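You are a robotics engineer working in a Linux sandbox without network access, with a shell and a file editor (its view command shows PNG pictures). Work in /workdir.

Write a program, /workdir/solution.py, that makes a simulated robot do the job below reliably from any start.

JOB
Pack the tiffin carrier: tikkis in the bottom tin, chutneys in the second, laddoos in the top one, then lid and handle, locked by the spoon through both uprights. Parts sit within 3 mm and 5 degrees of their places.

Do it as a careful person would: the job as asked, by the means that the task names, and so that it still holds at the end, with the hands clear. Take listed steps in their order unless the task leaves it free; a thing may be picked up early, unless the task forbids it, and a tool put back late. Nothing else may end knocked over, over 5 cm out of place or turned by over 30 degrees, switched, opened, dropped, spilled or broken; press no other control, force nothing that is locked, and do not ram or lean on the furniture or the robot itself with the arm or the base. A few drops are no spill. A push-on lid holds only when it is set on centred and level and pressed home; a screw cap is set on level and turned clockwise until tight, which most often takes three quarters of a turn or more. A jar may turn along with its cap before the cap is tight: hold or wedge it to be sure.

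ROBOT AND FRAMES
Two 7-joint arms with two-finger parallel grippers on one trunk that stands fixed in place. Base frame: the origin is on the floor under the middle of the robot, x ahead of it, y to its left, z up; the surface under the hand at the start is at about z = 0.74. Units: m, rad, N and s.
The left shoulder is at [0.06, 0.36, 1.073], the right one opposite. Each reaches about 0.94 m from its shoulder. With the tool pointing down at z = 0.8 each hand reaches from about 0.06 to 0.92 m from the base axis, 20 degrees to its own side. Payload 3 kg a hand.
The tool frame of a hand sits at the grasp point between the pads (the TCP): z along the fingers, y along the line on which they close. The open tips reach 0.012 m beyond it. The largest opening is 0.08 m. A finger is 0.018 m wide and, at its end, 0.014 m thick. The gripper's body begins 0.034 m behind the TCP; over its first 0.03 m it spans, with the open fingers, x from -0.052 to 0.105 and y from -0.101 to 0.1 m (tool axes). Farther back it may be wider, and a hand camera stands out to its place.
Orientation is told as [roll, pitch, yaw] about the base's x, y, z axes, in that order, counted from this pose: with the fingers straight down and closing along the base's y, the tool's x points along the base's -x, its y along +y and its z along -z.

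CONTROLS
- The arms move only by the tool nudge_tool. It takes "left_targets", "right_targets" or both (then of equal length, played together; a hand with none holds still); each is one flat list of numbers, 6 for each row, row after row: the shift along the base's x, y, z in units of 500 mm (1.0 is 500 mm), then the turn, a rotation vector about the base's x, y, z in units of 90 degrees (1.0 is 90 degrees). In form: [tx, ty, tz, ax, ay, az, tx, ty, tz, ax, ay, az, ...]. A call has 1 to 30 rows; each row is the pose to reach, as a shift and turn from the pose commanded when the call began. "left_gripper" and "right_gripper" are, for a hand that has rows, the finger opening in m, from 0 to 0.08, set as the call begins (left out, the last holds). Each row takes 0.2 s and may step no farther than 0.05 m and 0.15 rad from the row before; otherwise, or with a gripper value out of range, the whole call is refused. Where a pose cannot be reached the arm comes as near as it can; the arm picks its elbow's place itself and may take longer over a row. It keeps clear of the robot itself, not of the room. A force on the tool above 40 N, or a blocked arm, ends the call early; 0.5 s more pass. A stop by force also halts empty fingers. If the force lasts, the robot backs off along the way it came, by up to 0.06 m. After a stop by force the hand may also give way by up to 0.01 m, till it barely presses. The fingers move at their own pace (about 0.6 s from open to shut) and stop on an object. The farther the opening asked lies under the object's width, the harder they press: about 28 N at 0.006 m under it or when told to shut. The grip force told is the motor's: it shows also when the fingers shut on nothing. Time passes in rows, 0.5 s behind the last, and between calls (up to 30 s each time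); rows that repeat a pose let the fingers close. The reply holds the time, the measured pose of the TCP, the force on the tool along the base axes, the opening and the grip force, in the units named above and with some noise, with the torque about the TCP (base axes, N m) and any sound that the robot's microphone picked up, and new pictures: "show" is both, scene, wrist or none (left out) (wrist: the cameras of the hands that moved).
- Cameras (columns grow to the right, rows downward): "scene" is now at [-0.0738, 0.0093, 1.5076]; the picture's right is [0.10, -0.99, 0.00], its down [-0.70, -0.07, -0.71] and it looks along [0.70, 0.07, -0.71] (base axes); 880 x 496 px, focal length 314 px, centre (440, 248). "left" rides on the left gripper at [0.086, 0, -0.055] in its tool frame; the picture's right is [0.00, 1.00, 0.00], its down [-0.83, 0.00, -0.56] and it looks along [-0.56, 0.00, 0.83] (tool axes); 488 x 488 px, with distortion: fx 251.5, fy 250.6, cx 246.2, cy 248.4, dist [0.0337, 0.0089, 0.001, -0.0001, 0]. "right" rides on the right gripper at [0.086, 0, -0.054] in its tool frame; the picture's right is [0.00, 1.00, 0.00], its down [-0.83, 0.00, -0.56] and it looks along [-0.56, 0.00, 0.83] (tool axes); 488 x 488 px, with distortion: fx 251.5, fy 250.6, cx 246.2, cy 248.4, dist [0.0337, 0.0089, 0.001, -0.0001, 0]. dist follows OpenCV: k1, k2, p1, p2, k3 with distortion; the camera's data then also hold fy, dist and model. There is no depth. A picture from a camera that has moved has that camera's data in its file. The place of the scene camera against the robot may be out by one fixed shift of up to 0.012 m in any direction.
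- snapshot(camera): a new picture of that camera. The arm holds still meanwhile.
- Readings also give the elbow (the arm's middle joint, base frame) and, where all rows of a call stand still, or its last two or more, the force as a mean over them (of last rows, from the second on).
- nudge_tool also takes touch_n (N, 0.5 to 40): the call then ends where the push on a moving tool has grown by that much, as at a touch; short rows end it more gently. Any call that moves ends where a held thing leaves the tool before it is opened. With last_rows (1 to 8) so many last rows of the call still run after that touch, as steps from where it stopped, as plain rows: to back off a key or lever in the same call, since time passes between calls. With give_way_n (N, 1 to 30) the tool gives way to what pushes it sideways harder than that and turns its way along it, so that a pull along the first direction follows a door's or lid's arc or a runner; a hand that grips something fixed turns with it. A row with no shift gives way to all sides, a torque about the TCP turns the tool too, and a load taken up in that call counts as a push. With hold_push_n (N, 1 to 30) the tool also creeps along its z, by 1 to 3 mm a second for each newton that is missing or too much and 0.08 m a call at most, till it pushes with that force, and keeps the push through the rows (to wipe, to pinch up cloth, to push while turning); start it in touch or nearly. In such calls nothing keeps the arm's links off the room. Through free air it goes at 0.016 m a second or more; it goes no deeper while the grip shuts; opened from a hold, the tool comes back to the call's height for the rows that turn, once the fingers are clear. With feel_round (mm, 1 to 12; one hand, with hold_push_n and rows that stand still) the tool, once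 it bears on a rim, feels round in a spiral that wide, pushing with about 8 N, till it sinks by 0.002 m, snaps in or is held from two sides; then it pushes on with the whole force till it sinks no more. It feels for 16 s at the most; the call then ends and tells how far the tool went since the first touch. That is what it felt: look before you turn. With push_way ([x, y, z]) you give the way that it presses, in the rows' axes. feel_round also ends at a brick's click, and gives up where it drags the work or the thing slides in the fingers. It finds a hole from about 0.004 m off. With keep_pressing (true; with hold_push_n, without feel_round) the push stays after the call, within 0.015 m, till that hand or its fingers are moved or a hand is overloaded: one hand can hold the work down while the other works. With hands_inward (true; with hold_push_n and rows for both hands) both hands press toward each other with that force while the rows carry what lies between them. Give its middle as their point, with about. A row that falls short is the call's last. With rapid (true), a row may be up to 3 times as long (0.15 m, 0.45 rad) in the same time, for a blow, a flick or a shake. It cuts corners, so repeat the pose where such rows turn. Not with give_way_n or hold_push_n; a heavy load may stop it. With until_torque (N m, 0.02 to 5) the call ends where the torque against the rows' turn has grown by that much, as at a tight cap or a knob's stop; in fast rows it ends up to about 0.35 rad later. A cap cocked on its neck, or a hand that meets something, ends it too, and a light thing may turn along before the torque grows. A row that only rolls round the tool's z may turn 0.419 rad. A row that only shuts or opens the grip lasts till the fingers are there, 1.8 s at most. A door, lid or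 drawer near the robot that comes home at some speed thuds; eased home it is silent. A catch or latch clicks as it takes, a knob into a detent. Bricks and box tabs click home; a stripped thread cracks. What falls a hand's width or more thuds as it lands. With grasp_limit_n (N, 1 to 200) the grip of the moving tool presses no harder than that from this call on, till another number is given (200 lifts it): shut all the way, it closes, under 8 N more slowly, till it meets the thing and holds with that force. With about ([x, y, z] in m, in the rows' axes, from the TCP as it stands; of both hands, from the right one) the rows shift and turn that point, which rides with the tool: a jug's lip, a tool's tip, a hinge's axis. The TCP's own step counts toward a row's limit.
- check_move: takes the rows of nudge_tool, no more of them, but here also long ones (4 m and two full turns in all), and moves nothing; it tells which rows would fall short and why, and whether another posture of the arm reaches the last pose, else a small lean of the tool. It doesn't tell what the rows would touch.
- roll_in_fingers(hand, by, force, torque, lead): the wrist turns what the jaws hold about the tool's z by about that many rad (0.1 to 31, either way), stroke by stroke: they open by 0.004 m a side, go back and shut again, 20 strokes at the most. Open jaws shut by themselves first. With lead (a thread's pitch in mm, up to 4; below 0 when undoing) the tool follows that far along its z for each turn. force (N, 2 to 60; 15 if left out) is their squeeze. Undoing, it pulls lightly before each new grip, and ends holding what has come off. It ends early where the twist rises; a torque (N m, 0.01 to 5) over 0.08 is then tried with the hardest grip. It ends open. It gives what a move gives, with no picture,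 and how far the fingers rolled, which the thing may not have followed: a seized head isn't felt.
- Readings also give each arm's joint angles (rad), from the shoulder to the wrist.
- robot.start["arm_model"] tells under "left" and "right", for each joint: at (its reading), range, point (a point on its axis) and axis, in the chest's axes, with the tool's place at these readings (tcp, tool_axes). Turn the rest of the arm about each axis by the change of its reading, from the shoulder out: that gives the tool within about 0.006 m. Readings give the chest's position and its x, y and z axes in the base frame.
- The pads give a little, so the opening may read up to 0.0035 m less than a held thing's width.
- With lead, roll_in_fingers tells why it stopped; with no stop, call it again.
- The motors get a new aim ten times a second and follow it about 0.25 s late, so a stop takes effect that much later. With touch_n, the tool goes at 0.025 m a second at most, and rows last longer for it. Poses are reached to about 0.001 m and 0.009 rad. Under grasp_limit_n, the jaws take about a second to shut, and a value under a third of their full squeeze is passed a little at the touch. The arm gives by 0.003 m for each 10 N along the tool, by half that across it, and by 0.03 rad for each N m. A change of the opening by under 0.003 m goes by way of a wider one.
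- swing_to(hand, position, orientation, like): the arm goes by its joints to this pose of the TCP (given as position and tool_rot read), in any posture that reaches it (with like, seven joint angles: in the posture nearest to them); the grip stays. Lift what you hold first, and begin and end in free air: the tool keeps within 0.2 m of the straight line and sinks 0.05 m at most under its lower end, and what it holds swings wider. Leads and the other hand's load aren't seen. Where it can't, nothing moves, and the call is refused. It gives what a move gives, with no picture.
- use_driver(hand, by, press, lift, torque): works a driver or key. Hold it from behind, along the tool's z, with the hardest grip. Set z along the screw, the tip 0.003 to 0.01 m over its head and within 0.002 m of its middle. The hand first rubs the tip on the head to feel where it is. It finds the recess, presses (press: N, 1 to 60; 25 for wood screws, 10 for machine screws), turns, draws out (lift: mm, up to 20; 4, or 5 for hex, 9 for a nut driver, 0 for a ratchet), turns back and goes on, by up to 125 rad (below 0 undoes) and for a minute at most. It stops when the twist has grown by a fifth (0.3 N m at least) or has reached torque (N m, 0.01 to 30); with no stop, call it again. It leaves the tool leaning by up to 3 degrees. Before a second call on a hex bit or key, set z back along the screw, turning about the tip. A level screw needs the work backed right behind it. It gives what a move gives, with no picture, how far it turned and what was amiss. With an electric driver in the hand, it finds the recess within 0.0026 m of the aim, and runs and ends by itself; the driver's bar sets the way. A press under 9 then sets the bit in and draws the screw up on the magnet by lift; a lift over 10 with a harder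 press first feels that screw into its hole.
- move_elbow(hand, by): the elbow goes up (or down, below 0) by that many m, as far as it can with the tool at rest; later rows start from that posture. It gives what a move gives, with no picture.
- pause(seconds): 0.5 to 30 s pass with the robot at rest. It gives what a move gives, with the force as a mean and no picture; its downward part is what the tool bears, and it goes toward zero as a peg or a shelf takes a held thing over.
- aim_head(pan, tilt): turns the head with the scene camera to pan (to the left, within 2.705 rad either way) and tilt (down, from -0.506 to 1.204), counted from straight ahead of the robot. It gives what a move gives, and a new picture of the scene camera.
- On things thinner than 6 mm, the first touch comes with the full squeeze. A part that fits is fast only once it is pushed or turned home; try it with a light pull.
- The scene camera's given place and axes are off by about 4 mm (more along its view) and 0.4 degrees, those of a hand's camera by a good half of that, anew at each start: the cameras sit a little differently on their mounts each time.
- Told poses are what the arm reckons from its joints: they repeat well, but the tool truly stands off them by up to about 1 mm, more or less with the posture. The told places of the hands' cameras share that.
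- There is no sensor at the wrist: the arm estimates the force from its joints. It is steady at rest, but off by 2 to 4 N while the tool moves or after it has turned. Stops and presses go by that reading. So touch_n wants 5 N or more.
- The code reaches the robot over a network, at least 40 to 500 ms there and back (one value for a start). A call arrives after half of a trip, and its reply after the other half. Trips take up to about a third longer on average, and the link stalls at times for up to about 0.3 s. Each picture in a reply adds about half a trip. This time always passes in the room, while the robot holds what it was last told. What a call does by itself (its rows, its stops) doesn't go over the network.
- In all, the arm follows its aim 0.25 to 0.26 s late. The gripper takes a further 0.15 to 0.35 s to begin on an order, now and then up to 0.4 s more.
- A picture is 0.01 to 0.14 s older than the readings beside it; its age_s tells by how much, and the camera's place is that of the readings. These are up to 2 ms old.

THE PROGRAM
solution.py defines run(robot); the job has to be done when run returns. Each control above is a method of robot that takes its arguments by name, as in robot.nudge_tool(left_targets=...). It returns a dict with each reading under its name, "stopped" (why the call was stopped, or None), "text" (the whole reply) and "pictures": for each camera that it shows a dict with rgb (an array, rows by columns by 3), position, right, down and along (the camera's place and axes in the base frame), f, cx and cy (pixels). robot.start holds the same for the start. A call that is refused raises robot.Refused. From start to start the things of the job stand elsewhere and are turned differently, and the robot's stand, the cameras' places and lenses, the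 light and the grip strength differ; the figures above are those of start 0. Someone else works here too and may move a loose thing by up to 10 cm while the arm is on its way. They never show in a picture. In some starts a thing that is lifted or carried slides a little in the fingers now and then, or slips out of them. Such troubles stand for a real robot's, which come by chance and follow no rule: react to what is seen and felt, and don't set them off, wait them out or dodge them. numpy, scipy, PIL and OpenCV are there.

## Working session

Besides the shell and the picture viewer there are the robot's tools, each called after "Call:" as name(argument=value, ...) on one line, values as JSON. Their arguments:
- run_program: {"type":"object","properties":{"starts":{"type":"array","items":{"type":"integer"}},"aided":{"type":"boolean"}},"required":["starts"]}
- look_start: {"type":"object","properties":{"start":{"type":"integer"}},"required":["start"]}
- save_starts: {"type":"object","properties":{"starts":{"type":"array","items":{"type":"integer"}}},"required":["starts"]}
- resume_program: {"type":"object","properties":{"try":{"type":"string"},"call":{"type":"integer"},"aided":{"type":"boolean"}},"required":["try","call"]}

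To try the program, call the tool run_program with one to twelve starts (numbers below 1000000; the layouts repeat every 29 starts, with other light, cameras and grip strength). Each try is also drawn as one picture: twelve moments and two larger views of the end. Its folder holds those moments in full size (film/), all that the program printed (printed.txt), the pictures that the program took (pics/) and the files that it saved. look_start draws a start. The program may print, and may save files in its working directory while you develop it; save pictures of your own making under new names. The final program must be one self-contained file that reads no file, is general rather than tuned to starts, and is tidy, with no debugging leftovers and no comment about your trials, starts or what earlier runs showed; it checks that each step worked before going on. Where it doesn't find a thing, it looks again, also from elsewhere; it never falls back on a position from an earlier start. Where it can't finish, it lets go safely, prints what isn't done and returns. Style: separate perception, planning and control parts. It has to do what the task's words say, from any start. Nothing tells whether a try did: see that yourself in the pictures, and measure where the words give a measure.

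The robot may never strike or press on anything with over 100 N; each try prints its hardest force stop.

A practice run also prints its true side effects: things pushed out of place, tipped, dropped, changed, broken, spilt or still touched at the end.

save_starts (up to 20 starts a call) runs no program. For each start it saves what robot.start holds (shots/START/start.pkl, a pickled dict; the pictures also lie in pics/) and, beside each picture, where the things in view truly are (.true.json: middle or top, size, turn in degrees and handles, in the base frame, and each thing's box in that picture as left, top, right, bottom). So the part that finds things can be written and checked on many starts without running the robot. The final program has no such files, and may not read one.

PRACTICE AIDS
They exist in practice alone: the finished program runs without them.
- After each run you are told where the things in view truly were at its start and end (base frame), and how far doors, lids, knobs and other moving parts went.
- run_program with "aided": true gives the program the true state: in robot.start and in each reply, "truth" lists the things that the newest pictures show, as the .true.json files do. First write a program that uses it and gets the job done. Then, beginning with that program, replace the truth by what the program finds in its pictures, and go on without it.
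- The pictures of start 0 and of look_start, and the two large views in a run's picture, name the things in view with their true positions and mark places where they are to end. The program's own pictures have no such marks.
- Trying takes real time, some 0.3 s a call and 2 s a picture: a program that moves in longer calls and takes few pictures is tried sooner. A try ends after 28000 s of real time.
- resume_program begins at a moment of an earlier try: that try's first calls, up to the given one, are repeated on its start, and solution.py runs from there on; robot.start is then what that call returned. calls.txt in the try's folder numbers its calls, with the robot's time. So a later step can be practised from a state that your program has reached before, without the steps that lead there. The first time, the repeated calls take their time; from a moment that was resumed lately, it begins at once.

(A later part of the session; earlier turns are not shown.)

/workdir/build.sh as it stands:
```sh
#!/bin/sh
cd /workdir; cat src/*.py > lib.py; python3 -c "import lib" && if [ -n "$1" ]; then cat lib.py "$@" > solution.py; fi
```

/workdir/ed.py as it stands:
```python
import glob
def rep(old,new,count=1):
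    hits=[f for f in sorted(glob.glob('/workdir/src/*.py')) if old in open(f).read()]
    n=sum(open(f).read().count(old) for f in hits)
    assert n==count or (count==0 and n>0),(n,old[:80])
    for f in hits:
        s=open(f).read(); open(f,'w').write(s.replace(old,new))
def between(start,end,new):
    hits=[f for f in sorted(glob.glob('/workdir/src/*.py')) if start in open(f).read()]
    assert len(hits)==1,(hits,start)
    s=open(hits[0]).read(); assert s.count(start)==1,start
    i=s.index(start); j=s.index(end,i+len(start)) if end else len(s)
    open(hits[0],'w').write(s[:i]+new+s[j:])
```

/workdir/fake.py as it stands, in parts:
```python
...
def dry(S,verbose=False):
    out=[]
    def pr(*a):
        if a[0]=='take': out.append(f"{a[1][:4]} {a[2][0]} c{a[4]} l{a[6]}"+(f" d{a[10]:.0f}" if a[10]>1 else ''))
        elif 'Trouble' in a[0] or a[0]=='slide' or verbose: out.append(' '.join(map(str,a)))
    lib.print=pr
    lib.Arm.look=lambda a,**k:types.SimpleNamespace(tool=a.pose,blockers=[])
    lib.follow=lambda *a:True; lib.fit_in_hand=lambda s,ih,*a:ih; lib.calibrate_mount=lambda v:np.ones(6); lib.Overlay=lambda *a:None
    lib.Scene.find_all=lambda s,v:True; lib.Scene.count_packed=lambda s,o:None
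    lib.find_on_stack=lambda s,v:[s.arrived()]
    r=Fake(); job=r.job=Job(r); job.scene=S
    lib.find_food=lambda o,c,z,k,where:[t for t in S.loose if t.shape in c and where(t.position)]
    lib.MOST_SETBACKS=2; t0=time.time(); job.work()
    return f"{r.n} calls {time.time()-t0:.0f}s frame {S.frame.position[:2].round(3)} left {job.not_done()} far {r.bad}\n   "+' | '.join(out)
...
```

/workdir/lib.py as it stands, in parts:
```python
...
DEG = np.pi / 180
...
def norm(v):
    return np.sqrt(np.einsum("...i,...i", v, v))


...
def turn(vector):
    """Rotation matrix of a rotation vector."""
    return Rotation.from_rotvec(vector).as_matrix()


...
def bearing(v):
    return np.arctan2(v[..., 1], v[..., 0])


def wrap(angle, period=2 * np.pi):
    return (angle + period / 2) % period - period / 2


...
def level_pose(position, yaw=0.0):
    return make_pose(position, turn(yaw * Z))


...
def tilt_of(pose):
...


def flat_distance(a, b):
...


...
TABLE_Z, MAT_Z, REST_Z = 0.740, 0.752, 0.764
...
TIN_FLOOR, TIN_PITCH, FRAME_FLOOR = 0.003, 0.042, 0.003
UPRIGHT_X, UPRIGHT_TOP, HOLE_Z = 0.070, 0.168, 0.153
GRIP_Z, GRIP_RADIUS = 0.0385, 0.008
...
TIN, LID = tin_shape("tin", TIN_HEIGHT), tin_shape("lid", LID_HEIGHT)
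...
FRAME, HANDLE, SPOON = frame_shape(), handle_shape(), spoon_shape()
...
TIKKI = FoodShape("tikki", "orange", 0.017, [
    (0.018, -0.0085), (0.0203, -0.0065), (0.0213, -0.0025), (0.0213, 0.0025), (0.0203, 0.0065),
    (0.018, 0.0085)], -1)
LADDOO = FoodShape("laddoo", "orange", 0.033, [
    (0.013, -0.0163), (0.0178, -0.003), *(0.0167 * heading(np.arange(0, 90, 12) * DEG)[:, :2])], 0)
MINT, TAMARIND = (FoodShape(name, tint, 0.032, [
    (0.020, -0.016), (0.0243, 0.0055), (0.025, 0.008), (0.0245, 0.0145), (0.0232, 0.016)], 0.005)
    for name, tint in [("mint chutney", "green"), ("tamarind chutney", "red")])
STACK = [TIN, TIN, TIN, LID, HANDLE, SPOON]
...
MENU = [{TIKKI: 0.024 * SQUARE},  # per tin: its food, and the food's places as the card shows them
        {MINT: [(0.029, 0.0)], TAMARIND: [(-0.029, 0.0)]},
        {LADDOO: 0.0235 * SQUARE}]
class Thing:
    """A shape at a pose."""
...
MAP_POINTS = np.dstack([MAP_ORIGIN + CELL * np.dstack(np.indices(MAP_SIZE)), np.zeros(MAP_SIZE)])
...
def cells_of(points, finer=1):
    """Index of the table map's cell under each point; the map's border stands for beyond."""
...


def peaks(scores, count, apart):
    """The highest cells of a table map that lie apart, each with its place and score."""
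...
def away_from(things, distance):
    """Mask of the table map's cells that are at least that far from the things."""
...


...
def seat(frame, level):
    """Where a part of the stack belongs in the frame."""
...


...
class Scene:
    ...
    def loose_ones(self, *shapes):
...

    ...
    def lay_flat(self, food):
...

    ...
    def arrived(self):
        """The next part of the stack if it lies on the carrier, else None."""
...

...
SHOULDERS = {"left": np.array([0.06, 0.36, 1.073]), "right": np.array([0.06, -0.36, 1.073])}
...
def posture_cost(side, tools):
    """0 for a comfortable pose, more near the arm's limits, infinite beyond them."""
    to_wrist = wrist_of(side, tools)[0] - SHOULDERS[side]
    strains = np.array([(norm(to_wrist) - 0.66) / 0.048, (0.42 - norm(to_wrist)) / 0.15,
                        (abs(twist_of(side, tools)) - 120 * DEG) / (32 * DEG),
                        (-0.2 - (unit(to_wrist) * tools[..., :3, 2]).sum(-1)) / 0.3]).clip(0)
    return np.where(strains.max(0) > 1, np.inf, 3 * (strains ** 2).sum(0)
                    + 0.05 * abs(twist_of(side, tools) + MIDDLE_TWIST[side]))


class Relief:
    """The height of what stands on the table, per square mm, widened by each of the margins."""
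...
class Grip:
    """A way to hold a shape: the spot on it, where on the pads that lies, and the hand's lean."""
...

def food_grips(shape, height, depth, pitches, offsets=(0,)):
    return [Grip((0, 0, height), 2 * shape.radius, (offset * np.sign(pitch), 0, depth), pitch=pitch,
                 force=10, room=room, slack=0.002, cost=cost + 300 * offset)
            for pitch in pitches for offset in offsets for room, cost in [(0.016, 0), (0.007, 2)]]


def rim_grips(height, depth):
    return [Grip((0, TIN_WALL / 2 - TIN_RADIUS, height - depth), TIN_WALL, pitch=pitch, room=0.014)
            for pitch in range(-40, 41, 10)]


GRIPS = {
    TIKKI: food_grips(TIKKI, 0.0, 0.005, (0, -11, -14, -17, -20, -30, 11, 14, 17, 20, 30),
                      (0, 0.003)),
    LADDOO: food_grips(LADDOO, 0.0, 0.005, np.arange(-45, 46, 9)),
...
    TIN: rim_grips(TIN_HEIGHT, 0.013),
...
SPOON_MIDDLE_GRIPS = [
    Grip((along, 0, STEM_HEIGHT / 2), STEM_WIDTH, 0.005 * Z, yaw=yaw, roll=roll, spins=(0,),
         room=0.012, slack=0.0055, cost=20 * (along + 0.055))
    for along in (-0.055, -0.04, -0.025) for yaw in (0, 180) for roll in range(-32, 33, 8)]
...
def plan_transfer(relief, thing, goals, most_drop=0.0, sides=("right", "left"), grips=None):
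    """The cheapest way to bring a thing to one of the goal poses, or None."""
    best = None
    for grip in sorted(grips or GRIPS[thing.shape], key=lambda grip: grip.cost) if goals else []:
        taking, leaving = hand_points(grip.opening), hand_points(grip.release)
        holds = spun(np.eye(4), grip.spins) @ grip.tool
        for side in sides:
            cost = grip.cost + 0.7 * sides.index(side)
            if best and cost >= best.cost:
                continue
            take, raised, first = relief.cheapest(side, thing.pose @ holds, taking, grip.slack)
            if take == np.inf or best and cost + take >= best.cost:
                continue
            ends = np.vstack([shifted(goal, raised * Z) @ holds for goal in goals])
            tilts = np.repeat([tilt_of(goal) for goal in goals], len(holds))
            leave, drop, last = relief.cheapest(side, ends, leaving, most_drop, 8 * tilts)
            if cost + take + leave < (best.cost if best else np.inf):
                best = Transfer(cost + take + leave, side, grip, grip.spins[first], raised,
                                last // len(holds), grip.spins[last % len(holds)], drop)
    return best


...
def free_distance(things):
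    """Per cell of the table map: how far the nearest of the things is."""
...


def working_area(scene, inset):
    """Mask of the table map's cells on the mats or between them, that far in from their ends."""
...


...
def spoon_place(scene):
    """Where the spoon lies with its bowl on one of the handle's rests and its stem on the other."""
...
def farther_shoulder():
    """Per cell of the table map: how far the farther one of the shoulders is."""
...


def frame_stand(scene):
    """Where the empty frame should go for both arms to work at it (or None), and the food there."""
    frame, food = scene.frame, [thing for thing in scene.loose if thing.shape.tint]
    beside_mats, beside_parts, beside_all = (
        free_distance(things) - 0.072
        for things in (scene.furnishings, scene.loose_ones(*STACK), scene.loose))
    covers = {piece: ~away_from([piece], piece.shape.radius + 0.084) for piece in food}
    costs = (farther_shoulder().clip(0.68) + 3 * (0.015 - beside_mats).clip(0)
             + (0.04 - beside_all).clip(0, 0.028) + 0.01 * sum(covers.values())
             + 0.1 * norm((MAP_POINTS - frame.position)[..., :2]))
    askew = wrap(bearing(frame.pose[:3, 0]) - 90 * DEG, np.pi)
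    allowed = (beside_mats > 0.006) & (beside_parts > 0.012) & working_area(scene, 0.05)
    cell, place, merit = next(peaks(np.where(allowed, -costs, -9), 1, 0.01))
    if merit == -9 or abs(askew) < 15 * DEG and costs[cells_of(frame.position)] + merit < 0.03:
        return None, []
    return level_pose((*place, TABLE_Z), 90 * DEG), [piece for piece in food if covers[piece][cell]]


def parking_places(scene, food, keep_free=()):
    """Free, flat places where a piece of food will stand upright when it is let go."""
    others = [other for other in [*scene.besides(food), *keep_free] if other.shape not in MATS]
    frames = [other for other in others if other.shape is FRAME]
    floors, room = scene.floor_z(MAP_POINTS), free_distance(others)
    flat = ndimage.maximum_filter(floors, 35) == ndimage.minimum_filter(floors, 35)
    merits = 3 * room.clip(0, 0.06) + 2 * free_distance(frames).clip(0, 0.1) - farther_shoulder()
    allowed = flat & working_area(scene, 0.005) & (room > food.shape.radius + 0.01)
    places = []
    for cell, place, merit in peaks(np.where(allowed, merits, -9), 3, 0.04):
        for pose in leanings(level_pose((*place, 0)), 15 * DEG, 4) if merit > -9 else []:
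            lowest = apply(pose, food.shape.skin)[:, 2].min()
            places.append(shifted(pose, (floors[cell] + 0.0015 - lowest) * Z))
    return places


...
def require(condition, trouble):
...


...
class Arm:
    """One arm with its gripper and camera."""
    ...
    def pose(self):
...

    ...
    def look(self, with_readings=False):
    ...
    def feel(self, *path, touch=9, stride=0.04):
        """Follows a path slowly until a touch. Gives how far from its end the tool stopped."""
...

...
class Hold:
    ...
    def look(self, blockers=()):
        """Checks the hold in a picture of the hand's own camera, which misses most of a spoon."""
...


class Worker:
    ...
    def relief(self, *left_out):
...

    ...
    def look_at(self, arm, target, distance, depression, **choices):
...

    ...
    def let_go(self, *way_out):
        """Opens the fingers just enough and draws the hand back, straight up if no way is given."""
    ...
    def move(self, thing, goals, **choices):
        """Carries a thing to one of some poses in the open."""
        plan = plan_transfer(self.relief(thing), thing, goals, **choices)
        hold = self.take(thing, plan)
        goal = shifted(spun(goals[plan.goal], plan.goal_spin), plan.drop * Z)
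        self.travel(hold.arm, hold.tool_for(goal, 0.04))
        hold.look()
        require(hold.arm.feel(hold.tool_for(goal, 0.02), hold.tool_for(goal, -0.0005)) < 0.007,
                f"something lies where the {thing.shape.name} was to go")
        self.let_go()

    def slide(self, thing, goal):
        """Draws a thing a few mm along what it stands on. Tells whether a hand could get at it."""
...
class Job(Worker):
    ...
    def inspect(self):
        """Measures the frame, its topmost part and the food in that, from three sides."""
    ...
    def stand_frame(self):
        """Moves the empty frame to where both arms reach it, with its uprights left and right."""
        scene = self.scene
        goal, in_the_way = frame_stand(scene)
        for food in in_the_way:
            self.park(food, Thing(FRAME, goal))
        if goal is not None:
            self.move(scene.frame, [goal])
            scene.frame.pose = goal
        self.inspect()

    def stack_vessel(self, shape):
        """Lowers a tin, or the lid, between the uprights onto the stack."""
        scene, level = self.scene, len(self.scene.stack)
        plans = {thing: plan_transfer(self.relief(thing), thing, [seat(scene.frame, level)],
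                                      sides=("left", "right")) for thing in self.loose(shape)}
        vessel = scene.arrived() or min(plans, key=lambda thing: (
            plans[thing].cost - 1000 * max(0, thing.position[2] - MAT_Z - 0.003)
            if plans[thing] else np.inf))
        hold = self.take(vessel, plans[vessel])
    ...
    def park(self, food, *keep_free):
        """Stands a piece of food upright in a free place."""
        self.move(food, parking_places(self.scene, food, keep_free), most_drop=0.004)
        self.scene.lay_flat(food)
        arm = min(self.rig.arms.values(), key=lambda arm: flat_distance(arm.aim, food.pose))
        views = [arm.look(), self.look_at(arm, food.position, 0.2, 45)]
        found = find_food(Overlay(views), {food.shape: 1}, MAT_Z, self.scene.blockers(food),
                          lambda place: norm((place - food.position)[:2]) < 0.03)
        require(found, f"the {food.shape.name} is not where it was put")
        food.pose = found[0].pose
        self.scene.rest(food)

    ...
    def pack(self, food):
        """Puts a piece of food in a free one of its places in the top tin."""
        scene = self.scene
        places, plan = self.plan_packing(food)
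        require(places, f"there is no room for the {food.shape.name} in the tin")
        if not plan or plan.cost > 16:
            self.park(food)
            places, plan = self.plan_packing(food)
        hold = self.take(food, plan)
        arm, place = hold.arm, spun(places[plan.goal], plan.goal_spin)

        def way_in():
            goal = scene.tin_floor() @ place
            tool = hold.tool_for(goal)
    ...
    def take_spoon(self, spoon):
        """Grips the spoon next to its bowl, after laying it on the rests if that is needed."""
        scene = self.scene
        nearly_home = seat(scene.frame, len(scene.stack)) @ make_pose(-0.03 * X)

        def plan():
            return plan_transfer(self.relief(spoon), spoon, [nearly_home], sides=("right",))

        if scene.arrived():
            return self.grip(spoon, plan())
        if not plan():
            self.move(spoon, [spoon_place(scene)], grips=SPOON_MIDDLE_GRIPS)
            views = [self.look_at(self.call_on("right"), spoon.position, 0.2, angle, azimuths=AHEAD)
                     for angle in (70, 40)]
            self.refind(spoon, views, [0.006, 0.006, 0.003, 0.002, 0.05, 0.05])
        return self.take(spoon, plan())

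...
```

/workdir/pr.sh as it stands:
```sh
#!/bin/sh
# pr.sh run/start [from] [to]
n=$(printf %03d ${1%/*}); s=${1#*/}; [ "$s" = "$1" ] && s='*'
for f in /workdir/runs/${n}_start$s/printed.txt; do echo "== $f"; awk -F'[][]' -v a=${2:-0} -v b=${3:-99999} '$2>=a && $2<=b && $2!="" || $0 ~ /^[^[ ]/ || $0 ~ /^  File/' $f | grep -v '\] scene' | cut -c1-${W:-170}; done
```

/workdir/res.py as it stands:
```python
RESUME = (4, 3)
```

Call:
run_program(starts=[21], aided=true)

```text
start 21: the program crashed; ended at 24 s after 13 calls; force stops 0; side effects: none; picture: runs/015_start21/film.png
truly, at the start (base frame, m): tiffin frame middle [0.832, 0.174, 0.824], turned 159.0 degrees; tiffin tin middle [0.635, 0.365, 0.776], turned -91.0 degrees; tiffin tin middle [0.647, 0.57, 0.776], turned -11.0 degrees; tiffin tin middle [0.8, 0.361, 0.776], turned -91.0 degrees; shallow tiffin lid middle [0.863, 0.599, 0.761], turned 22.0 degrees; fried tikki middle [0.595, 0.118, 0.748], turned 159.0 degrees; laddoo middle [0.67, 0.031, 0.768], turned 94.0 degrees; fried tikki middle [0.535, -0.077, 0.754], turned -111.0 degrees; laddoo middle [0.663, -0.077, 0.768], turned -88.0 degrees; fried tikki middle [0.593, -0.156, 0.76], turned 12.0 degrees; laddoo middle [0.666, -0.153, 0.768], turned -88.0 degrees; fried tikki middle [0.596, -0.232, 0.76], turned 62.0 degrees; laddoo middle [0.669, -0.229, 0.768], turned -88.0 degrees; mint chutney middle [0.739, 0.015, 0.768], turned -88.0 degrees; tamarind chutney middle [0.877, 0.016, 0.764], turned 148.0 degrees; carrying handle middle [0.748, -0.157, 0.787], turned -88.0 degrees
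truly, at the end (base frame, m): tiffin frame middle [0.832, 0.174, 0.824], turned 159.0 degrees; tiffin tin middle [0.635, 0.365, 0.776], turned -91.0 degrees; tiffin tin middle [0.647, 0.57, 0.776], turned -11.0 degrees; tiffin tin middle [0.8, 0.361, 0.776], turned -91.0 degrees; shallow tiffin lid middle [0.863, 0.599, 0.761], turned 22.0 degrees; fried tikki middle [0.595, 0.118, 0.748], turned 159.0 degrees; laddoo middle [0.67, 0.031, 0.768], turned 94.0 degrees; fried tikki middle [0.535, -0.077, 0.754], turned -111.0 degrees; laddoo middle [0.663, -0.077, 0.768], turned -88.0 degrees; fried tikki middle [0.593, -0.156, 0.76], turned 12.0 degrees; laddoo middle [0.666, -0.153, 0.768], turned -88.0 degrees; fried tikki middle [0.596, -0.232, 0.76], turned 62.0 degrees; laddoo middle [0.669, -0.229, 0.768], turned -88.0 degrees; mint chutney middle [0.739, 0.015, 0.768], turned -88.0 degrees; tamarind chutney middle [0.877, 0.016, 0.764], turned 148.0 degrees; carrying handle middle [0.748, -0.157, 0.787], turned -88.0 degrees
left 0 0.69 [-0.1 -0.8 -0.4 -0.8 -2.  -3.6] 1.04 [-1.7  1.9 -0.2] None []
left 0 0.708 [-0.1  0.1 -0.1 -0.8 -2.  -3.6] 0.829 [-1.5  1.9  0.6] None []
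left 0 0.712 [ 0.   0.5  0.9 -0.8 -2.  -3.6] 0.759 [-1.1  1.5 -1.2] None []
left 0 0.715 [-0.8 -0.7  0.2  0.4 -2.5 -2.1] 0.698 [-1.   1.1  0.5] None []
left 0 0.718 [-0.4  0.   0.   0.4 -2.5 -2.1] 0.604 [-1.4  1.   1. ] None []
left 0 0.722 [-2.5  0.6 -0.2 -0.1 -0.1 -3.6] 0.489 [-1.4  0.3  0. ] None ['s the arm can: row 1 (row 1: the arm is stretched; short by 0.003 m and 0.0 rad)']
left 0 0.62 [-2.5  1.1  0.1 -1.6 -3.8 -3.6] 1.546 [-0.3  1.5  0.9] None []
Traceback (most recent call last):
  File "solution.py", line 2253, in run
    for T in Relief([]).route(side, arm.aim, shifted(at(0.62), 0.05*Z), hand_points(0.08))[::10]: arm.go(T)
                                                                                                  ~~~~~~^^^
  File "solution.py", line 1667, in go
    raise Trouble(f"the {self.side} arm fell {self.miss(path[-1]):.3f} m short")
<run_path>.Trouble: the left arm fell 0.037 m short
```

```bash
cd /workdir; python3 - <<'E'
from ed import *
rep("(norm(to_wrist) - 0.66) / 0.048,","(norm(to_wrist) - 0.655) / 0.061,")
rep('''    TIKKI: food_grips(TIKKI, 0.0, 0.005, (0, -11, -14, -17, -20, -30, 11, 14, 17, 20, 30),
                      (0, 0.003)),
    LADDOO: food_grips(LADDOO, 0.0, 0.005, np.arange(-45, 46, 9)),
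    MINT: food_grips(MINT, 0.012, 0.006, np.arange(-72, 73, 8)),
    TAMARIND: food_grips(TAMARIND, 0.012, 0.006, np.arange(-72, 73, 8)),''','''    TIKKI: food_grips(TIKKI, 0.0, 0.005, (11, 14, 17, 20, 30, 40, 50, 60), (0, 0.003)),
    LADDOO: food_grips(LADDOO, 0.0, 0.005, range(9, 64, 9)),
    MINT: food_grips(MINT, 0.012, 0.006, range(8, 73, 8)),
    TAMARIND: food_grips(TAMARIND, 0.012, 0.006, range(8, 73, 8)),''')
between("def food_grips(","def rim_grips(",'''def food_grips(shape, height, depth, leans, offsets=(0,)):
    pitches = [0, *leans, *(-lean for lean in leans)]
    return [Grip(height * Z, 2 * shape.radius, (offset * np.sign(pitch), 0, depth), pitch=pitch,
                 force=10, room=room, slack=0.002, cost=cost + 300 * offset)
            for pitch in pitches for offset in offsets for room, cost in [(0.016, 0), (0.007, 2)]]


''')
rep("+ 0.01 * sum(covers.values())\n","+ 0.025 * sum(covers.values())\n             + 2 * (0.6 - norm((MAP_POINTS - SHOULDERS[\"left\"])[..., :2])).clip(0)\n")
E
python3 - <<'E'
s=open('/workdir/fake.py').read()
s=s.replace("    lib.MOST_SETBACKS=2;","""    feel=lib.Arm.feel
    def f2(a,*p,**k):
        if a.opening==0 and len(S.stack)==5: S.arrived().pose=seat(S.frame,5)
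        return feel(a,*p,**k)
    for a in job.rig.arms.values(): a.feel=types.MethodType(f2,a)
    lib.MOST_SETBACKS=2;""")
open('/workdir/fake.py','w').write(s)
E
./build.sh rec.py res.py; (python3 fake.py 0 10 11 17 > o1.txt 2>&1 &  python3 fake.py 18 21 25 5 > o2.txt 2>&1; wait); cat o1.txt o2.txt
```

```text
0 274 calls 62s frame [0.606 0.042] left [] far []
   tikk r c0.0 l0 | fram r c1.6 l15 | tin l c0.0 l0 | tikk r c8.0 l11 d6 | tikk r c8.9 l11 d8 | tikk r c9.7 l14 d6 | tikk l c10.6 l14 d5 | tin l c0.0 l0 | mint r c13.2 l32 d20 | tama r c4.9 l16 d7 | tin l c0.1 l0 | ladd r c2.7 l27 | ladd r c2.7 l27 | ladd r c3.8 l18 d2 | ladd r c2.5 l27 | ladd l c4.3 l18 d2 | lid l c0.0 l0 | hand r c0.1 l0 | spoo r c1.2 l8 | spoo r c0.3 l0
10 104 calls 30s frame [0.734 0.21 ] left ['tamarind chutney', 'laddoo', 'laddoo', 'laddoo', 'laddoo', 'tin', 'lid', 'handle', 'spoon'] far []
   tin l c0.1 l0 | tikk l c7.3 l20 d5 | tikk l c9.1 l14 d3 | tikk l c9.9 l14 d5 | tikk l c10.2 l14 d6 | tin l c0.1 l0 | mint l c6.6 l16 d7 | Trouble: no hand can bring the tamarind chutney to its place | Trouble: no hand can bring the tamarind chutney to its place
11 263 calls 63s frame [0.598 0.054] left [] far []
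   ladd l c2.8 l27 | fram l c0.9 l0 | tin l c0.0 l0 | tikk r c7.9 l11 d6 | tikk r c9.0 l11 d8 | tikk r c9.8 l14 d6 | tikk l c10.9 l14 d5 | tin l c0.0 l0 | mint l c6.1 l16 d7 | tama r c5.4 l16 d7 | tin l c0.1 l0 | ladd r c2.7 l27 | ladd r c2.8 l27 | ladd r c3.8 l18 d2 | ladd l c4.8 l18 d2 | lid l c0.1 l0 | hand r c0.1 l0 | spoo r c1.1 l8 | spoo r c0.3 l0
17 257 calls 65s frame [0.636 0.186] left [] far []
   fram r c0.8 l0 | tin l c0.1 l0 | tikk l c6.6 l20 d4 | tikk l c8.6 l11 d6 | tikk l c9.9 l14 d5 | tikk l c10.2 l14 d5 | tin l c0.1 l0 | mint l c5.2 l16 d7 | tama l c15.1 l32 d20 | tin l c0.1 l0 | ladd r c3.3 l27 | ladd l c4.0 l27 | ladd l c4.4 l18 d2 | ladd l c6.4 l18 d9 | lid l c0.1 l0 | hand r c0.6 l15 | spoo r c2.4 l8 | spoo r c0.3 l0
18 276 calls 76s frame [0.608 0.114] left [] far []
   ladd r c3.1 l36 | fram l c0.9 l0 | tin l c0.0 l0 | tikk r c5.1 l20 d5 | tikk r c6.5 l20 d5 | tikk r c8.5 l17 d14 | tikk l c4.9 l40 d3 | tikk r c9.3 l14 d5 | tin l c0.1 l0 | mint l c5.2 l16 d7 | tama r c6.3 l16 d7 | tin l c0.0 l0 | ladd r c2.6 l27 | ladd r c3.0 l27 | ladd r c4.1 l18 d2 | ladd l c4.3 l18 d2 | lid l c0.0 l0 | hand r c0.1 l0 | spoo r c1.4 l8 | spoo r c0.3 l0
21 129 calls 35s frame [0.616 0.134] left ['tamarind chutney', 'laddoo', 'laddoo', 'laddoo', 'laddoo', 'tin', 'lid', 'handle', 'spoon'] far []
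   tikk r c0.0 l0 | fram l c0.8 l0 | tin l c0.0 l0 | tikk r c8.1 l11 d6 | tikk r c8.5 l11 d6 | tikk r c10.0 l17 d16 | tikk r c9.7 l14 d5 | tin l c0.0 l0 | mint l c5.3 l16 d7 | Trouble: no hand can bring the tamarind chutney to its place | Trouble: no hand can bring the tamarind chutney to its place
25 197 calls 55s frame [0.608 0.116] left ['laddoo', 'lid', 'handle', 'spoon'] far []
   fram r c0.2 l0 | tin l c0.0 l0 | tikk r c7.9 l11 d6 | tikk l c8.9 l11 d6 | tikk r c10.0 l14 d6 | tikk l c4.9 l40 d2 | tikk r c10.5 l14 d8 | tin l c0.0 l0 | mint l c5.6 l16 d7 | tama r c12.3 l24 d18 | tin l c0.1 l0 | ladd r c2.9 l18 | ladd r c2.9 l27 | ladd l c4.3 l18 d2 | Trouble: no hand can bring the laddoo to its place | Trouble: no hand can bring the laddoo to its place
5 254 calls 59s frame [0.596 0.082] left [] far []
   fram r c0.9 l15 | tin l c0.0 l0 | tikk r c8.0 l11 d6 | tikk r c8.3 l11 d6 | tikk r c9.1 l14 d5 | tikk l c13.7 l14 d5 | tin l c0.0 l0 | mint l c6.8 l16 d7 | tama r c6.3 l16 d7 | tin l c0.1 l0 | ladd r c2.7 l27 | ladd r c2.8 l27 | ladd r c3.8 l18 d2 | ladd l c4.3 l18 d2 | lid l c0.0 l0 | hand r c0.1 l0 | spoo r c1.1 l8 | spoo r c0.3 l0
```

```bash
cd /workdir; python3 - <<'E'
from ed import *
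between("def frame_stand(scene):","def parking_places(",'''def frame_stand(scene):
    """Where the empty frame should stand for both arms to work at it; that may be where it is."""
    frame = scene.frame
    beside_mats, beside_parts, beside_all = (
        free_distance(things) - FRAME_RADIUS
        for things in (scene.furnishings, scene.loose_ones(*STACK), scene.loose))
    covered = sum(~away_from([food], FRAME_RADIUS + 0.012 + food.shape.radius)
                  for food in scene.loose if food.shape.tint)
    far, from_left = farther_shoulder(), norm((MAP_POINTS - SHOULDERS["left"])[..., :2])
    costs = (far.clip(0.70) + 2 * (far - 0.81).clip(0) + 2 * (0.6 - from_left).clip(0)
             + 3 * (0.015 - beside_mats).clip(0) + (0.04 - beside_all).clip(0, 0.028)
             + 0.025 * covered + 0.1 * norm((MAP_POINTS - frame.position)[..., :2]))
    askew = wrap(bearing(frame.pose[:3, 0]) - 90 * DEG, np.pi)
    allowed = (beside_mats > 0.006) & (beside_parts > 0.012) & working_area(scene, 0.05)
    _, place, merit = next(peaks(np.where(allowed, -costs, -9), 1, 0.01))
    if merit == -9 or abs(askew) < 15 * DEG and costs[cells_of(frame.position)] + merit < 0.03:
        return frame.pose
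    return level_pose((*place, TABLE_Z), 90 * DEG)


def is_hemmed_in(food, frame, furnishings):
    """Whether the carrier would cover a piece of food, or keep the hands from it in its turn."""
    turn_of_food = [food.shape in menu for menu in MENU].index(True)
    tins = [Thing(TIN, seat(frame, level)) for level in range(turn_of_food + 1)]
    plan = plan_transfer(Relief([frame, *tins, *furnishings]), food, [food.pose])
    return (flat_distance(food.pose, frame.pose) < FRAME_RADIUS + 0.01 + food.shape.radius
            or not plan or plan.cost > 14)


''')
rep("UPRIGHT_X, UPRIGHT_TOP, HOLE_Z = 0.070, 0.168, 0.153","FRAME_RADIUS, UPRIGHT_X, UPRIGHT_TOP, HOLE_Z = 0.072, 0.070, 0.168, 0.153")
rep("np.repeat([tilt_of(goal) for goal in goals], len(holds))","np.repeat([tilt_of(goal) - tilt_of(goals[0]) for goal in goals], len(holds))")
between("        goal, in_the_way = frame_stand(scene)","    def stack_vessel",'''        stand = Thing(FRAME, frame_stand(scene))
        self.make_room(stand)
        if stand.pose is not scene.frame.pose:
            require(self.move(scene.frame, [stand.pose]), "no hand can move the frame")
            scene.frame.pose = stand.pose
            self.make_room(stand)
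        self.inspect()

    def make_room(self, stand):
        """Moves aside the food that would be under the carrier, or out of reach behind it."""
        for food in self.scene.loose:
            if food.shape.tint and is_hemmed_in(food, stand, self.scene.furnishings):
                self.park(food, stand)

''')
rep('''        """Carries a thing to one of some poses in the open."""
        plan = plan_transfer(self.relief(thing), thing, goals, **choices)
''','''        """Carries a thing to one of some poses in the open. Gives the arm, or None if none can."""
        plan = plan_transfer(self.relief(thing), thing, goals, **choices)
        if not plan:
            return None
''')
rep('''was to go")
        self.let_go()
''','''was to go")
        self.let_go()
        return hold.arm
''')
between('''        """Stands a piece of food upright in a free place."""''','''        views = [arm.look(), self.look_at(arm, food''','''        """Stands a piece of food upright in a free place, if a hand can."""
        arm = self.move(food, parking_places(self.scene, food, keep_free), most_drop=0.004)
        if not arm:
            return
        self.scene.lay_flat(food)
''')
rep("if not plan or plan.cost > 16:","if not plan or plan.cost > 12:")
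rep('''        if not plan():
            self.move(spoon, [spoon_place(scene)], grips=SPOON_MIDDLE_GRIPS)
''','''        if not plan() and self.move(spoon, [spoon_place(scene)], grips=SPOON_MIDDLE_GRIPS):
''')
E
./build.sh rec.py res.py; (python3 fake.py 10 2 > o1.txt 2>&1 &  python3 fake.py 21 25 > o2.txt 2>&1; wait); cat o1.txt o2.txt
```

```text
10 287 calls 94s frame [0.636 0.192] left [] far [(129, 'left', np.float64(0.714)), (130, 'left', np.float64(0.714)), (131, 'left', np.float64(0.714))]
   ladd r c0.2 l9 | fram l c0.7 l0 | tin l c0.1 l0 | tikk l c6.6 l20 d4 | tikk l c8.7 l11 d6 | tikk l c9.9 l14 d5 | tikk r c0.1 l0 | tikk l c9.9 l14 d5 | tin l c0.1 l0 | mint l c5.2 l16 d7 | tama l c8.8 l56 | tama l c9.1 l16 d7 | tin l c0.1 l0 | ladd r c3.3 l27 | ladd l c3.4 l27 | ladd l c4.4 l18 d2 | ladd l c5.7 l18 d9 | lid l c0.0 l0 | hand r c0.8 l15 | spoo r c2.3 l8 | spoo r c0.3 l0
2 284 calls 69s frame [0.652 0.146] left [] far [(125, 'right', np.float64(0.713)), (126, 'right', np.float64(0.713)), (127, 'right', np.float64(0.713)), (138, 'right', np.float64(0.719)), (139, 'right', np.float64(0.719)), (140, 'right', np.float64(0.712)), (141, 'right', np.float64(0.712)), (142, 'right', np.float64(0.719)), (143, 'right', np.float64(0.719))]
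   fram l c0.8 l0 | tin l c0.0 l0 | tikk r c6.5 l20 d4 | tikk r c9.6 l11 d6 | tikk l c10.0 l14 d5 | tikk r c5.4 l40 | tikk l c10.1 l14 d5 | tin l c0.1 l0 | mint l c7.3 l16 d7 | tama r c4.3 l32 | tama r c7.0 l16 d7 | tin l c0.1 l0 | ladd r c3.5 l27 | ladd r c4.5 l18 | ladd r c5.3 l18 d2 | ladd l c4.3 l18 d2 | lid l c0.7 l10 | hand r c0.5 l15 | spoo r c3.1 l16 | spoo r c0.5 l0
21 278 calls 79s frame [0.616 0.134] left [] far [(21, 'left', np.float64(0.716)), (22, 'left', np.float64(0.716)), (23, 'left', np.float64(0.716))]
   tikk r c0.0 l0 | tama l c10.6 l64 | fram l c0.8 l0 | tin l c0.0 l0 | tikk r c8.1 l11 d6 | tikk r c8.5 l11 d6 | tikk r c10.0 l17 d16 | tikk r c9.8 l14 d5 | tin l c0.0 l0 | mint l c5.3 l16 d7 | tama r c5.8 l16 d7 | tin l c0.1 l0 | ladd r c2.7 l27 | ladd r c3.1 l27 | ladd l c4.3 l18 d2 | ladd l c6.9 l18 d9 | lid l c0.8 l20 | hand r c0.1 l0 | spoo r c1.3 l8 | spoo r c0.3 l0
25 291 calls 81s frame [0.608 0.116] left [] far []
   ladd r c7.3 l54 | fram r c0.2 l0 | tin l c0.0 l0 | tikk r c7.9 l11 d6 | tikk l c8.9 l11 d6 | tikk r c10.0 l14 d6 | tikk l c4.9 l40 d2 | tikk r c10.5 l14 d8 | tin l c0.0 l0 | mint l c5.6 l16 d7 | tama r c2.9 l32 | tama r c4.4 l16 d7 | tin l c0.1 l0 | ladd r c2.9 l18 | ladd r c2.9 l27 | ladd l c4.3 l18 d2 | ladd r c4.4 l18 d2 | lid l c0.0 l0 | hand r c0.1 l0 | spoo r c0.8 l8 | spoo r c0.3 l0
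```

Call:
resume_program(try="011_start1", call=299, aided=true)

```text
start 1: the program ran to its end; ended at 972 s after 154 calls; force stops 0; side effects: none; picture: runs/016_start1/film.png
truly, at the start (base frame, m): tiffin frame middle [0.627, 0.173, 0.824], turned -86.0 degrees; tiffin tin middle [0.626, 0.357, 0.776], turned -92.0 degrees; tiffin tin middle [0.622, 0.608, 0.774], turned -79.0 degrees; tiffin tin middle [0.791, 0.352, 0.776], turned -92.0 degrees; shallow tiffin lid middle [0.853, 0.55, 0.761], turned -145.0 degrees; fried tikki middle [0.557, -0.014, 0.757], turned 164.0 degrees; laddoo middle [0.657, -0.014, 0.768], turned 97.0 degrees; fried tikki middle [0.604, -0.087, 0.76], turned -39.0 degrees; laddoo middle [0.675, -0.108, 0.768], turned 166.0 degrees; fried tikki middle [0.604, -0.163, 0.76], turned 11.0 degrees; laddoo middle [0.677, -0.162, 0.768], turned -89.0 degrees; fried tikki middle [0.605, -0.239, 0.76], turned 61.0 degrees; laddoo middle [0.678, -0.238, 0.768], turned -89.0 degrees; mint chutney middle [0.768, -0.013, 0.768], turned -96.0 degrees; tamarind chutney middle [0.879, 0.122, 0.756], turned 137.0 degrees; carrying handle middle [0.759, -0.168, 0.787], turned -89.0 degrees
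truly, at the end (base frame, m): tiffin frame middle [0.605, 0.128, 0.824], turned -90.0 degrees; tiffin tin middle [0.605, 0.126, 0.851], turned -131.0 degrees; tiffin tin middle [0.605, 0.127, 0.809], turned -172.0 degrees; tiffin tin middle [0.605, 0.127, 0.767], turned -161.0 degrees; shallow tiffin lid middle [0.605, 0.127, 0.878], turned -110.0 degrees; carrying handle middle [0.606, 0.127, 0.91], turned -90.0 degrees; locking spoon middle [0.606, 0.105, 0.889], turned -90.0 degrees; tin board middle [0.71, 0.437, 0.746], turned -92.0 degrees
-0.5  0.4  0.6] 0.62 519
[143] on stack spoon [-15.2  -1.7   1.5  -2.  -31.5   6.5] 0.61 560
[143] seated? spoon [-15.2  -1.7   1.5] 1.8
[152] follow frame [ 0.   0.  -0.  -0.   0.3 -1.5] 0.59 521
[152] on stack spoon [ 0.  -0.7 -2.  -2.3  3.6 18.5] 0.62 505
[153] The carrier is packed and locked.
```

```bash
cd /workdir && ls && cat build.sh && wc -l src/* && cat rec.py res.py && ./pr.sh 16
```

```text
build.sh
cal.py
card1.pkl
delta1.pkl
dev.py
ed.py
explib.py
fake.py
fing.py
geo.py
lay.py
lib.py
m2.py
m3.py
m4.py
mount.pkl
o1.txt
o2.txt
pics
pr.sh
rec.py
res.py
runs
s80.pkl
scenes
sh.py
shots
solution.py
src
src_old1
start0
t1.py
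t10.py
t11.py
t12.py
t13.py
t14.py
t15.py
t16.py
t17.py
t2.py
t3.py
t4.py
t5.py
t6.py
t7.py
t8.py
t9.py
t_survey.py
tab.py
tr.py
v
vw.py
x1.py
#!/bin/sh
cd /workdir; cat src/*.py > lib.py; python3 -c "import lib" && if [ -n "$1" ]; then cat lib.py "$@" > solution.py; fi
   108 src/00_head.py
   401 src/20_camera.py
   259 src/30_shapes.py
   426 src/40_find.py
   350 src/50_plan.py
   151 src/60_control.py
   564 src/70_job.py
  2259 total


# ---- development recorder
import pickle as _pickle
_run = run
class _Rec:
    def __init__(s, robot):
        s._r = robot; s.Refused = robot.Refused; s.start = robot.start
        if len(s.start.get("pictures") or {}) < 3:
            s.start = robot.nudge_tool(left_targets=[0] * 6, right_targets=[0] * 6, show="wrist")
        s.log = [("start", {}, s._strip(s.start))]
    def _strip(s, rep):
        rep = dict(rep)
        rep["pictures"] = {c: {k: v for k, v in p.items() if k != "rgb"} for c, p in (rep.get("pictures") or {}).items()}
        return rep
    def __getattr__(s, name):
        f = getattr(s._r, name)
        def g(**kw):
            try:
                rep = f(**kw)
            except s._r.Refused as e:
                s.log.append((name, kw, {"refused": str(e)})); raise
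            s.log.append((name, kw, s._strip(rep))); return rep
        return g
def run(robot):
    import builtins
    r = _Rec(robot)
    globals()["print"] = lambda *a, **k: builtins.print(f"[{len(r.log)-1}]", *a, **k)
    try:
        _run(r)
    except Exception:
        builtins.print(__import__("traceback").format_exc())
    finally:
        _pickle.dump(r.log, open("log.pkl", "wb"))
        builtins.print(" " * 2200)
def _prepare(job):
    """dev: when resuming, set the stack from the truth"""
    r = job.rig.robot
    if r.start["clock"] < 1: return
    import os, json
    level, filled = RESUME
    job.scene.frame = Thing(FRAME, level_pose((0.6, 0.1, TABLE_Z), 90 * DEG))
    job.scene.stack = [Thing(STACK[k], seat(job.scene.frame, k)) for k in range(level)]
    job.filled = filled
    for arm in job.rig.arms.values():
        if arm.opening < 0.01: arm.fingers(0.012)
        if arm.aim[2, 3] < 0.96: arm.go(shifted(arm.aim, (0.96 - arm.aim[2, 3]) * Z))
    for arm in job.rig.arms.values():
        arm.go(RESTS[arm.side], opening=0.08)
RESUME = (4, 3)
== /workdir/runs/016_start1/printed.txt
[17] frames [(np.float64(0.29), [0.606, 0.128])]
[17] on stack handle [   0.6    0.1    8.8  190.2 -137.7   40.3] 0.1 1152
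[24] follow frame [-0.1  0.1 -0.8 -1.3  0.3 -7.8] 0.64 614
[24] follow lid [-2.  -0.4 -0.3 -4.1  4.4  0.6] 0.72 926
[25] take lid right cost 0.0 lean 0 raised 0.0 drop 0.0
[27] follow lid [ 1.5 -0.8  0.5  2.3 -1.7  0. ] 0.71 291
[30] width 0.0029 42.2
[30] slide lid [   0.5    1.1 -129.2]
[39] follow frame [ 1.1 -0.5 -0.2  0.1 -0.  -8.9] 0.64 557
[39] follow lid [ 0.6  0.7 -1.3  3.4 -8.9 -0.5] 0.53 902
[39] take handle right cost 0.1 lean 0 raised 0.0 drop 0.0
[41] follow handle [ 0.5  1.1  1.2 -7.8  0.4 -2.5] 0.8 312
[44] width 0.0158 41.8
[46] Trouble: the handle is not in the fingers
[65] frames [(np.float64(0.29), [0.606, 0.128]), (np.float64(0.29), [0.606, 0.128])]
[65] on stack handle [  0.7   1.2   6.3 287.5 -94.   70.9] 0.09 1146
[72] follow frame [-0.3  0.3 -0.7  0.7 -0.7 -1.9] 0.61 618
[72] follow lid [-0.7 -0.9  0.6 -4.1 12.5  0.8] 0.71 926
[73] take handle right cost 0.5 lean 15 raised 0.0 drop 0.0
[75] follow handle [ 0.4  0.8 -0.2  0.8  3.6  1.7] 0.76 312
[78] width 0.0158 42.3
[80] in hand handle [-1.2 -0.  -0.9 -0.2 17.4 -0.8] 0.67 162
[83] in hand handle [ 0.2  0.   0.3 -1.8 -7.6  0.4] 0.68 162
[85] in hand handle [-0.1 -0.  -0.   1.   1.7  0.3] 0.7 162
[85] follow frame [ 1.6 -0.2  1.  -0.  -0.   0. ] 0.5 135
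[95] follow frame [  1.   -0.7  -0.1  -1.   -0.1 -16.1] 0.61 528
[95] follow handle [  1.4  -0.7  -2.5  11.1 -11.7  -7.6] 0.53 941
[95] seated? handle [-0.4 -1.8 -1.3] 0.6
[95] take spoon right cost 1.7 lean 8 raised 0.0 drop 0.0
[97] follow spoon [ 0.1  1.9 -0.1  2.4 -3.2  3.7] 0.84 234
[100] width 0.0065 42.0
[111] follow spoon [-0.1 -0.5  0.1 -4.7  0.2 -6. ] 0.72 445
[111] take spoon right cost 0.3 lean 0 raised 0.0 drop 0.0
[113] follow spoon [  1.7  -2.    1.  -23.4  -0.9   1.7] 0.94 228
[116] width 0.0068 42.1
[123] follow frame [-0.7  0.4 -1.3  0.1 -0.  13.7] 0.62 248
[123] in hand spoon [  0.5  -0.2   3.6  -0.6 -31.3  -3.1] 0.52 396
[123] tip [-91.4   1.4   2.6] [0.  1.1 0.8]
[125] follow frame [ 0.  -0.1 -0.3 -0.   0.   0. ] 0.61 128
[125] in hand spoon [-1.1 -0.   0.3 -0.   0.7 -0. ] 0.62 192
[125] tip [-74.7  -0.9   0.3] [ 0.2 -1.5 -0.4]
[128] follow frame [ 0.  -0.   0.1  0.   0.   0. ] 0.62 128
[128] in hand spoon [-0.9 -0.  -0.4 -0.   0.7 -0. ] 0.63 192
[128] tip [-66.2  -0.5  -0.2] [ 1.7 -1.1 -0.5]
[130] follow frame [ 0.   0.1  0.6 -0.1  0.   0. ] 0.58 128
[130] in hand spoon [-0.9 -0.   0.1  0.  -7.5 -0. ] 0.47 200
[130] tip [65.2  0.6 -0.4] [-0.8 -0.4  0.2]
[133] follow frame [ 0.  -0.1  0.  -0.   0.   0. ] 0.54 128
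[133] in hand spoon [-0.1 -0.  -0.2 -0.1 -8.2  0. ] 0.53 199
[133] tip [74.1  0.3  1.2] [1.8 0.1 0.2]
[143] follow frame [-0.   0.   0.1 -0.5  0.4  0.6] 0.62 519
[143] on stack spoon [-15.2  -1.7   1.5  -2.  -31.5   6.5] 0.61 560
[143] seated? spoon [-15.2  -1.7   1.5] 1.8
[152] follow frame [ 0.   0.  -0.  -0.   0.3 -1.5] 0.59 521
[152] on stack spoon [ 0.  -0.7 -2.  -2.3  3.6 18.5] 0.62 505
[153] The carrier is packed and locked.
```

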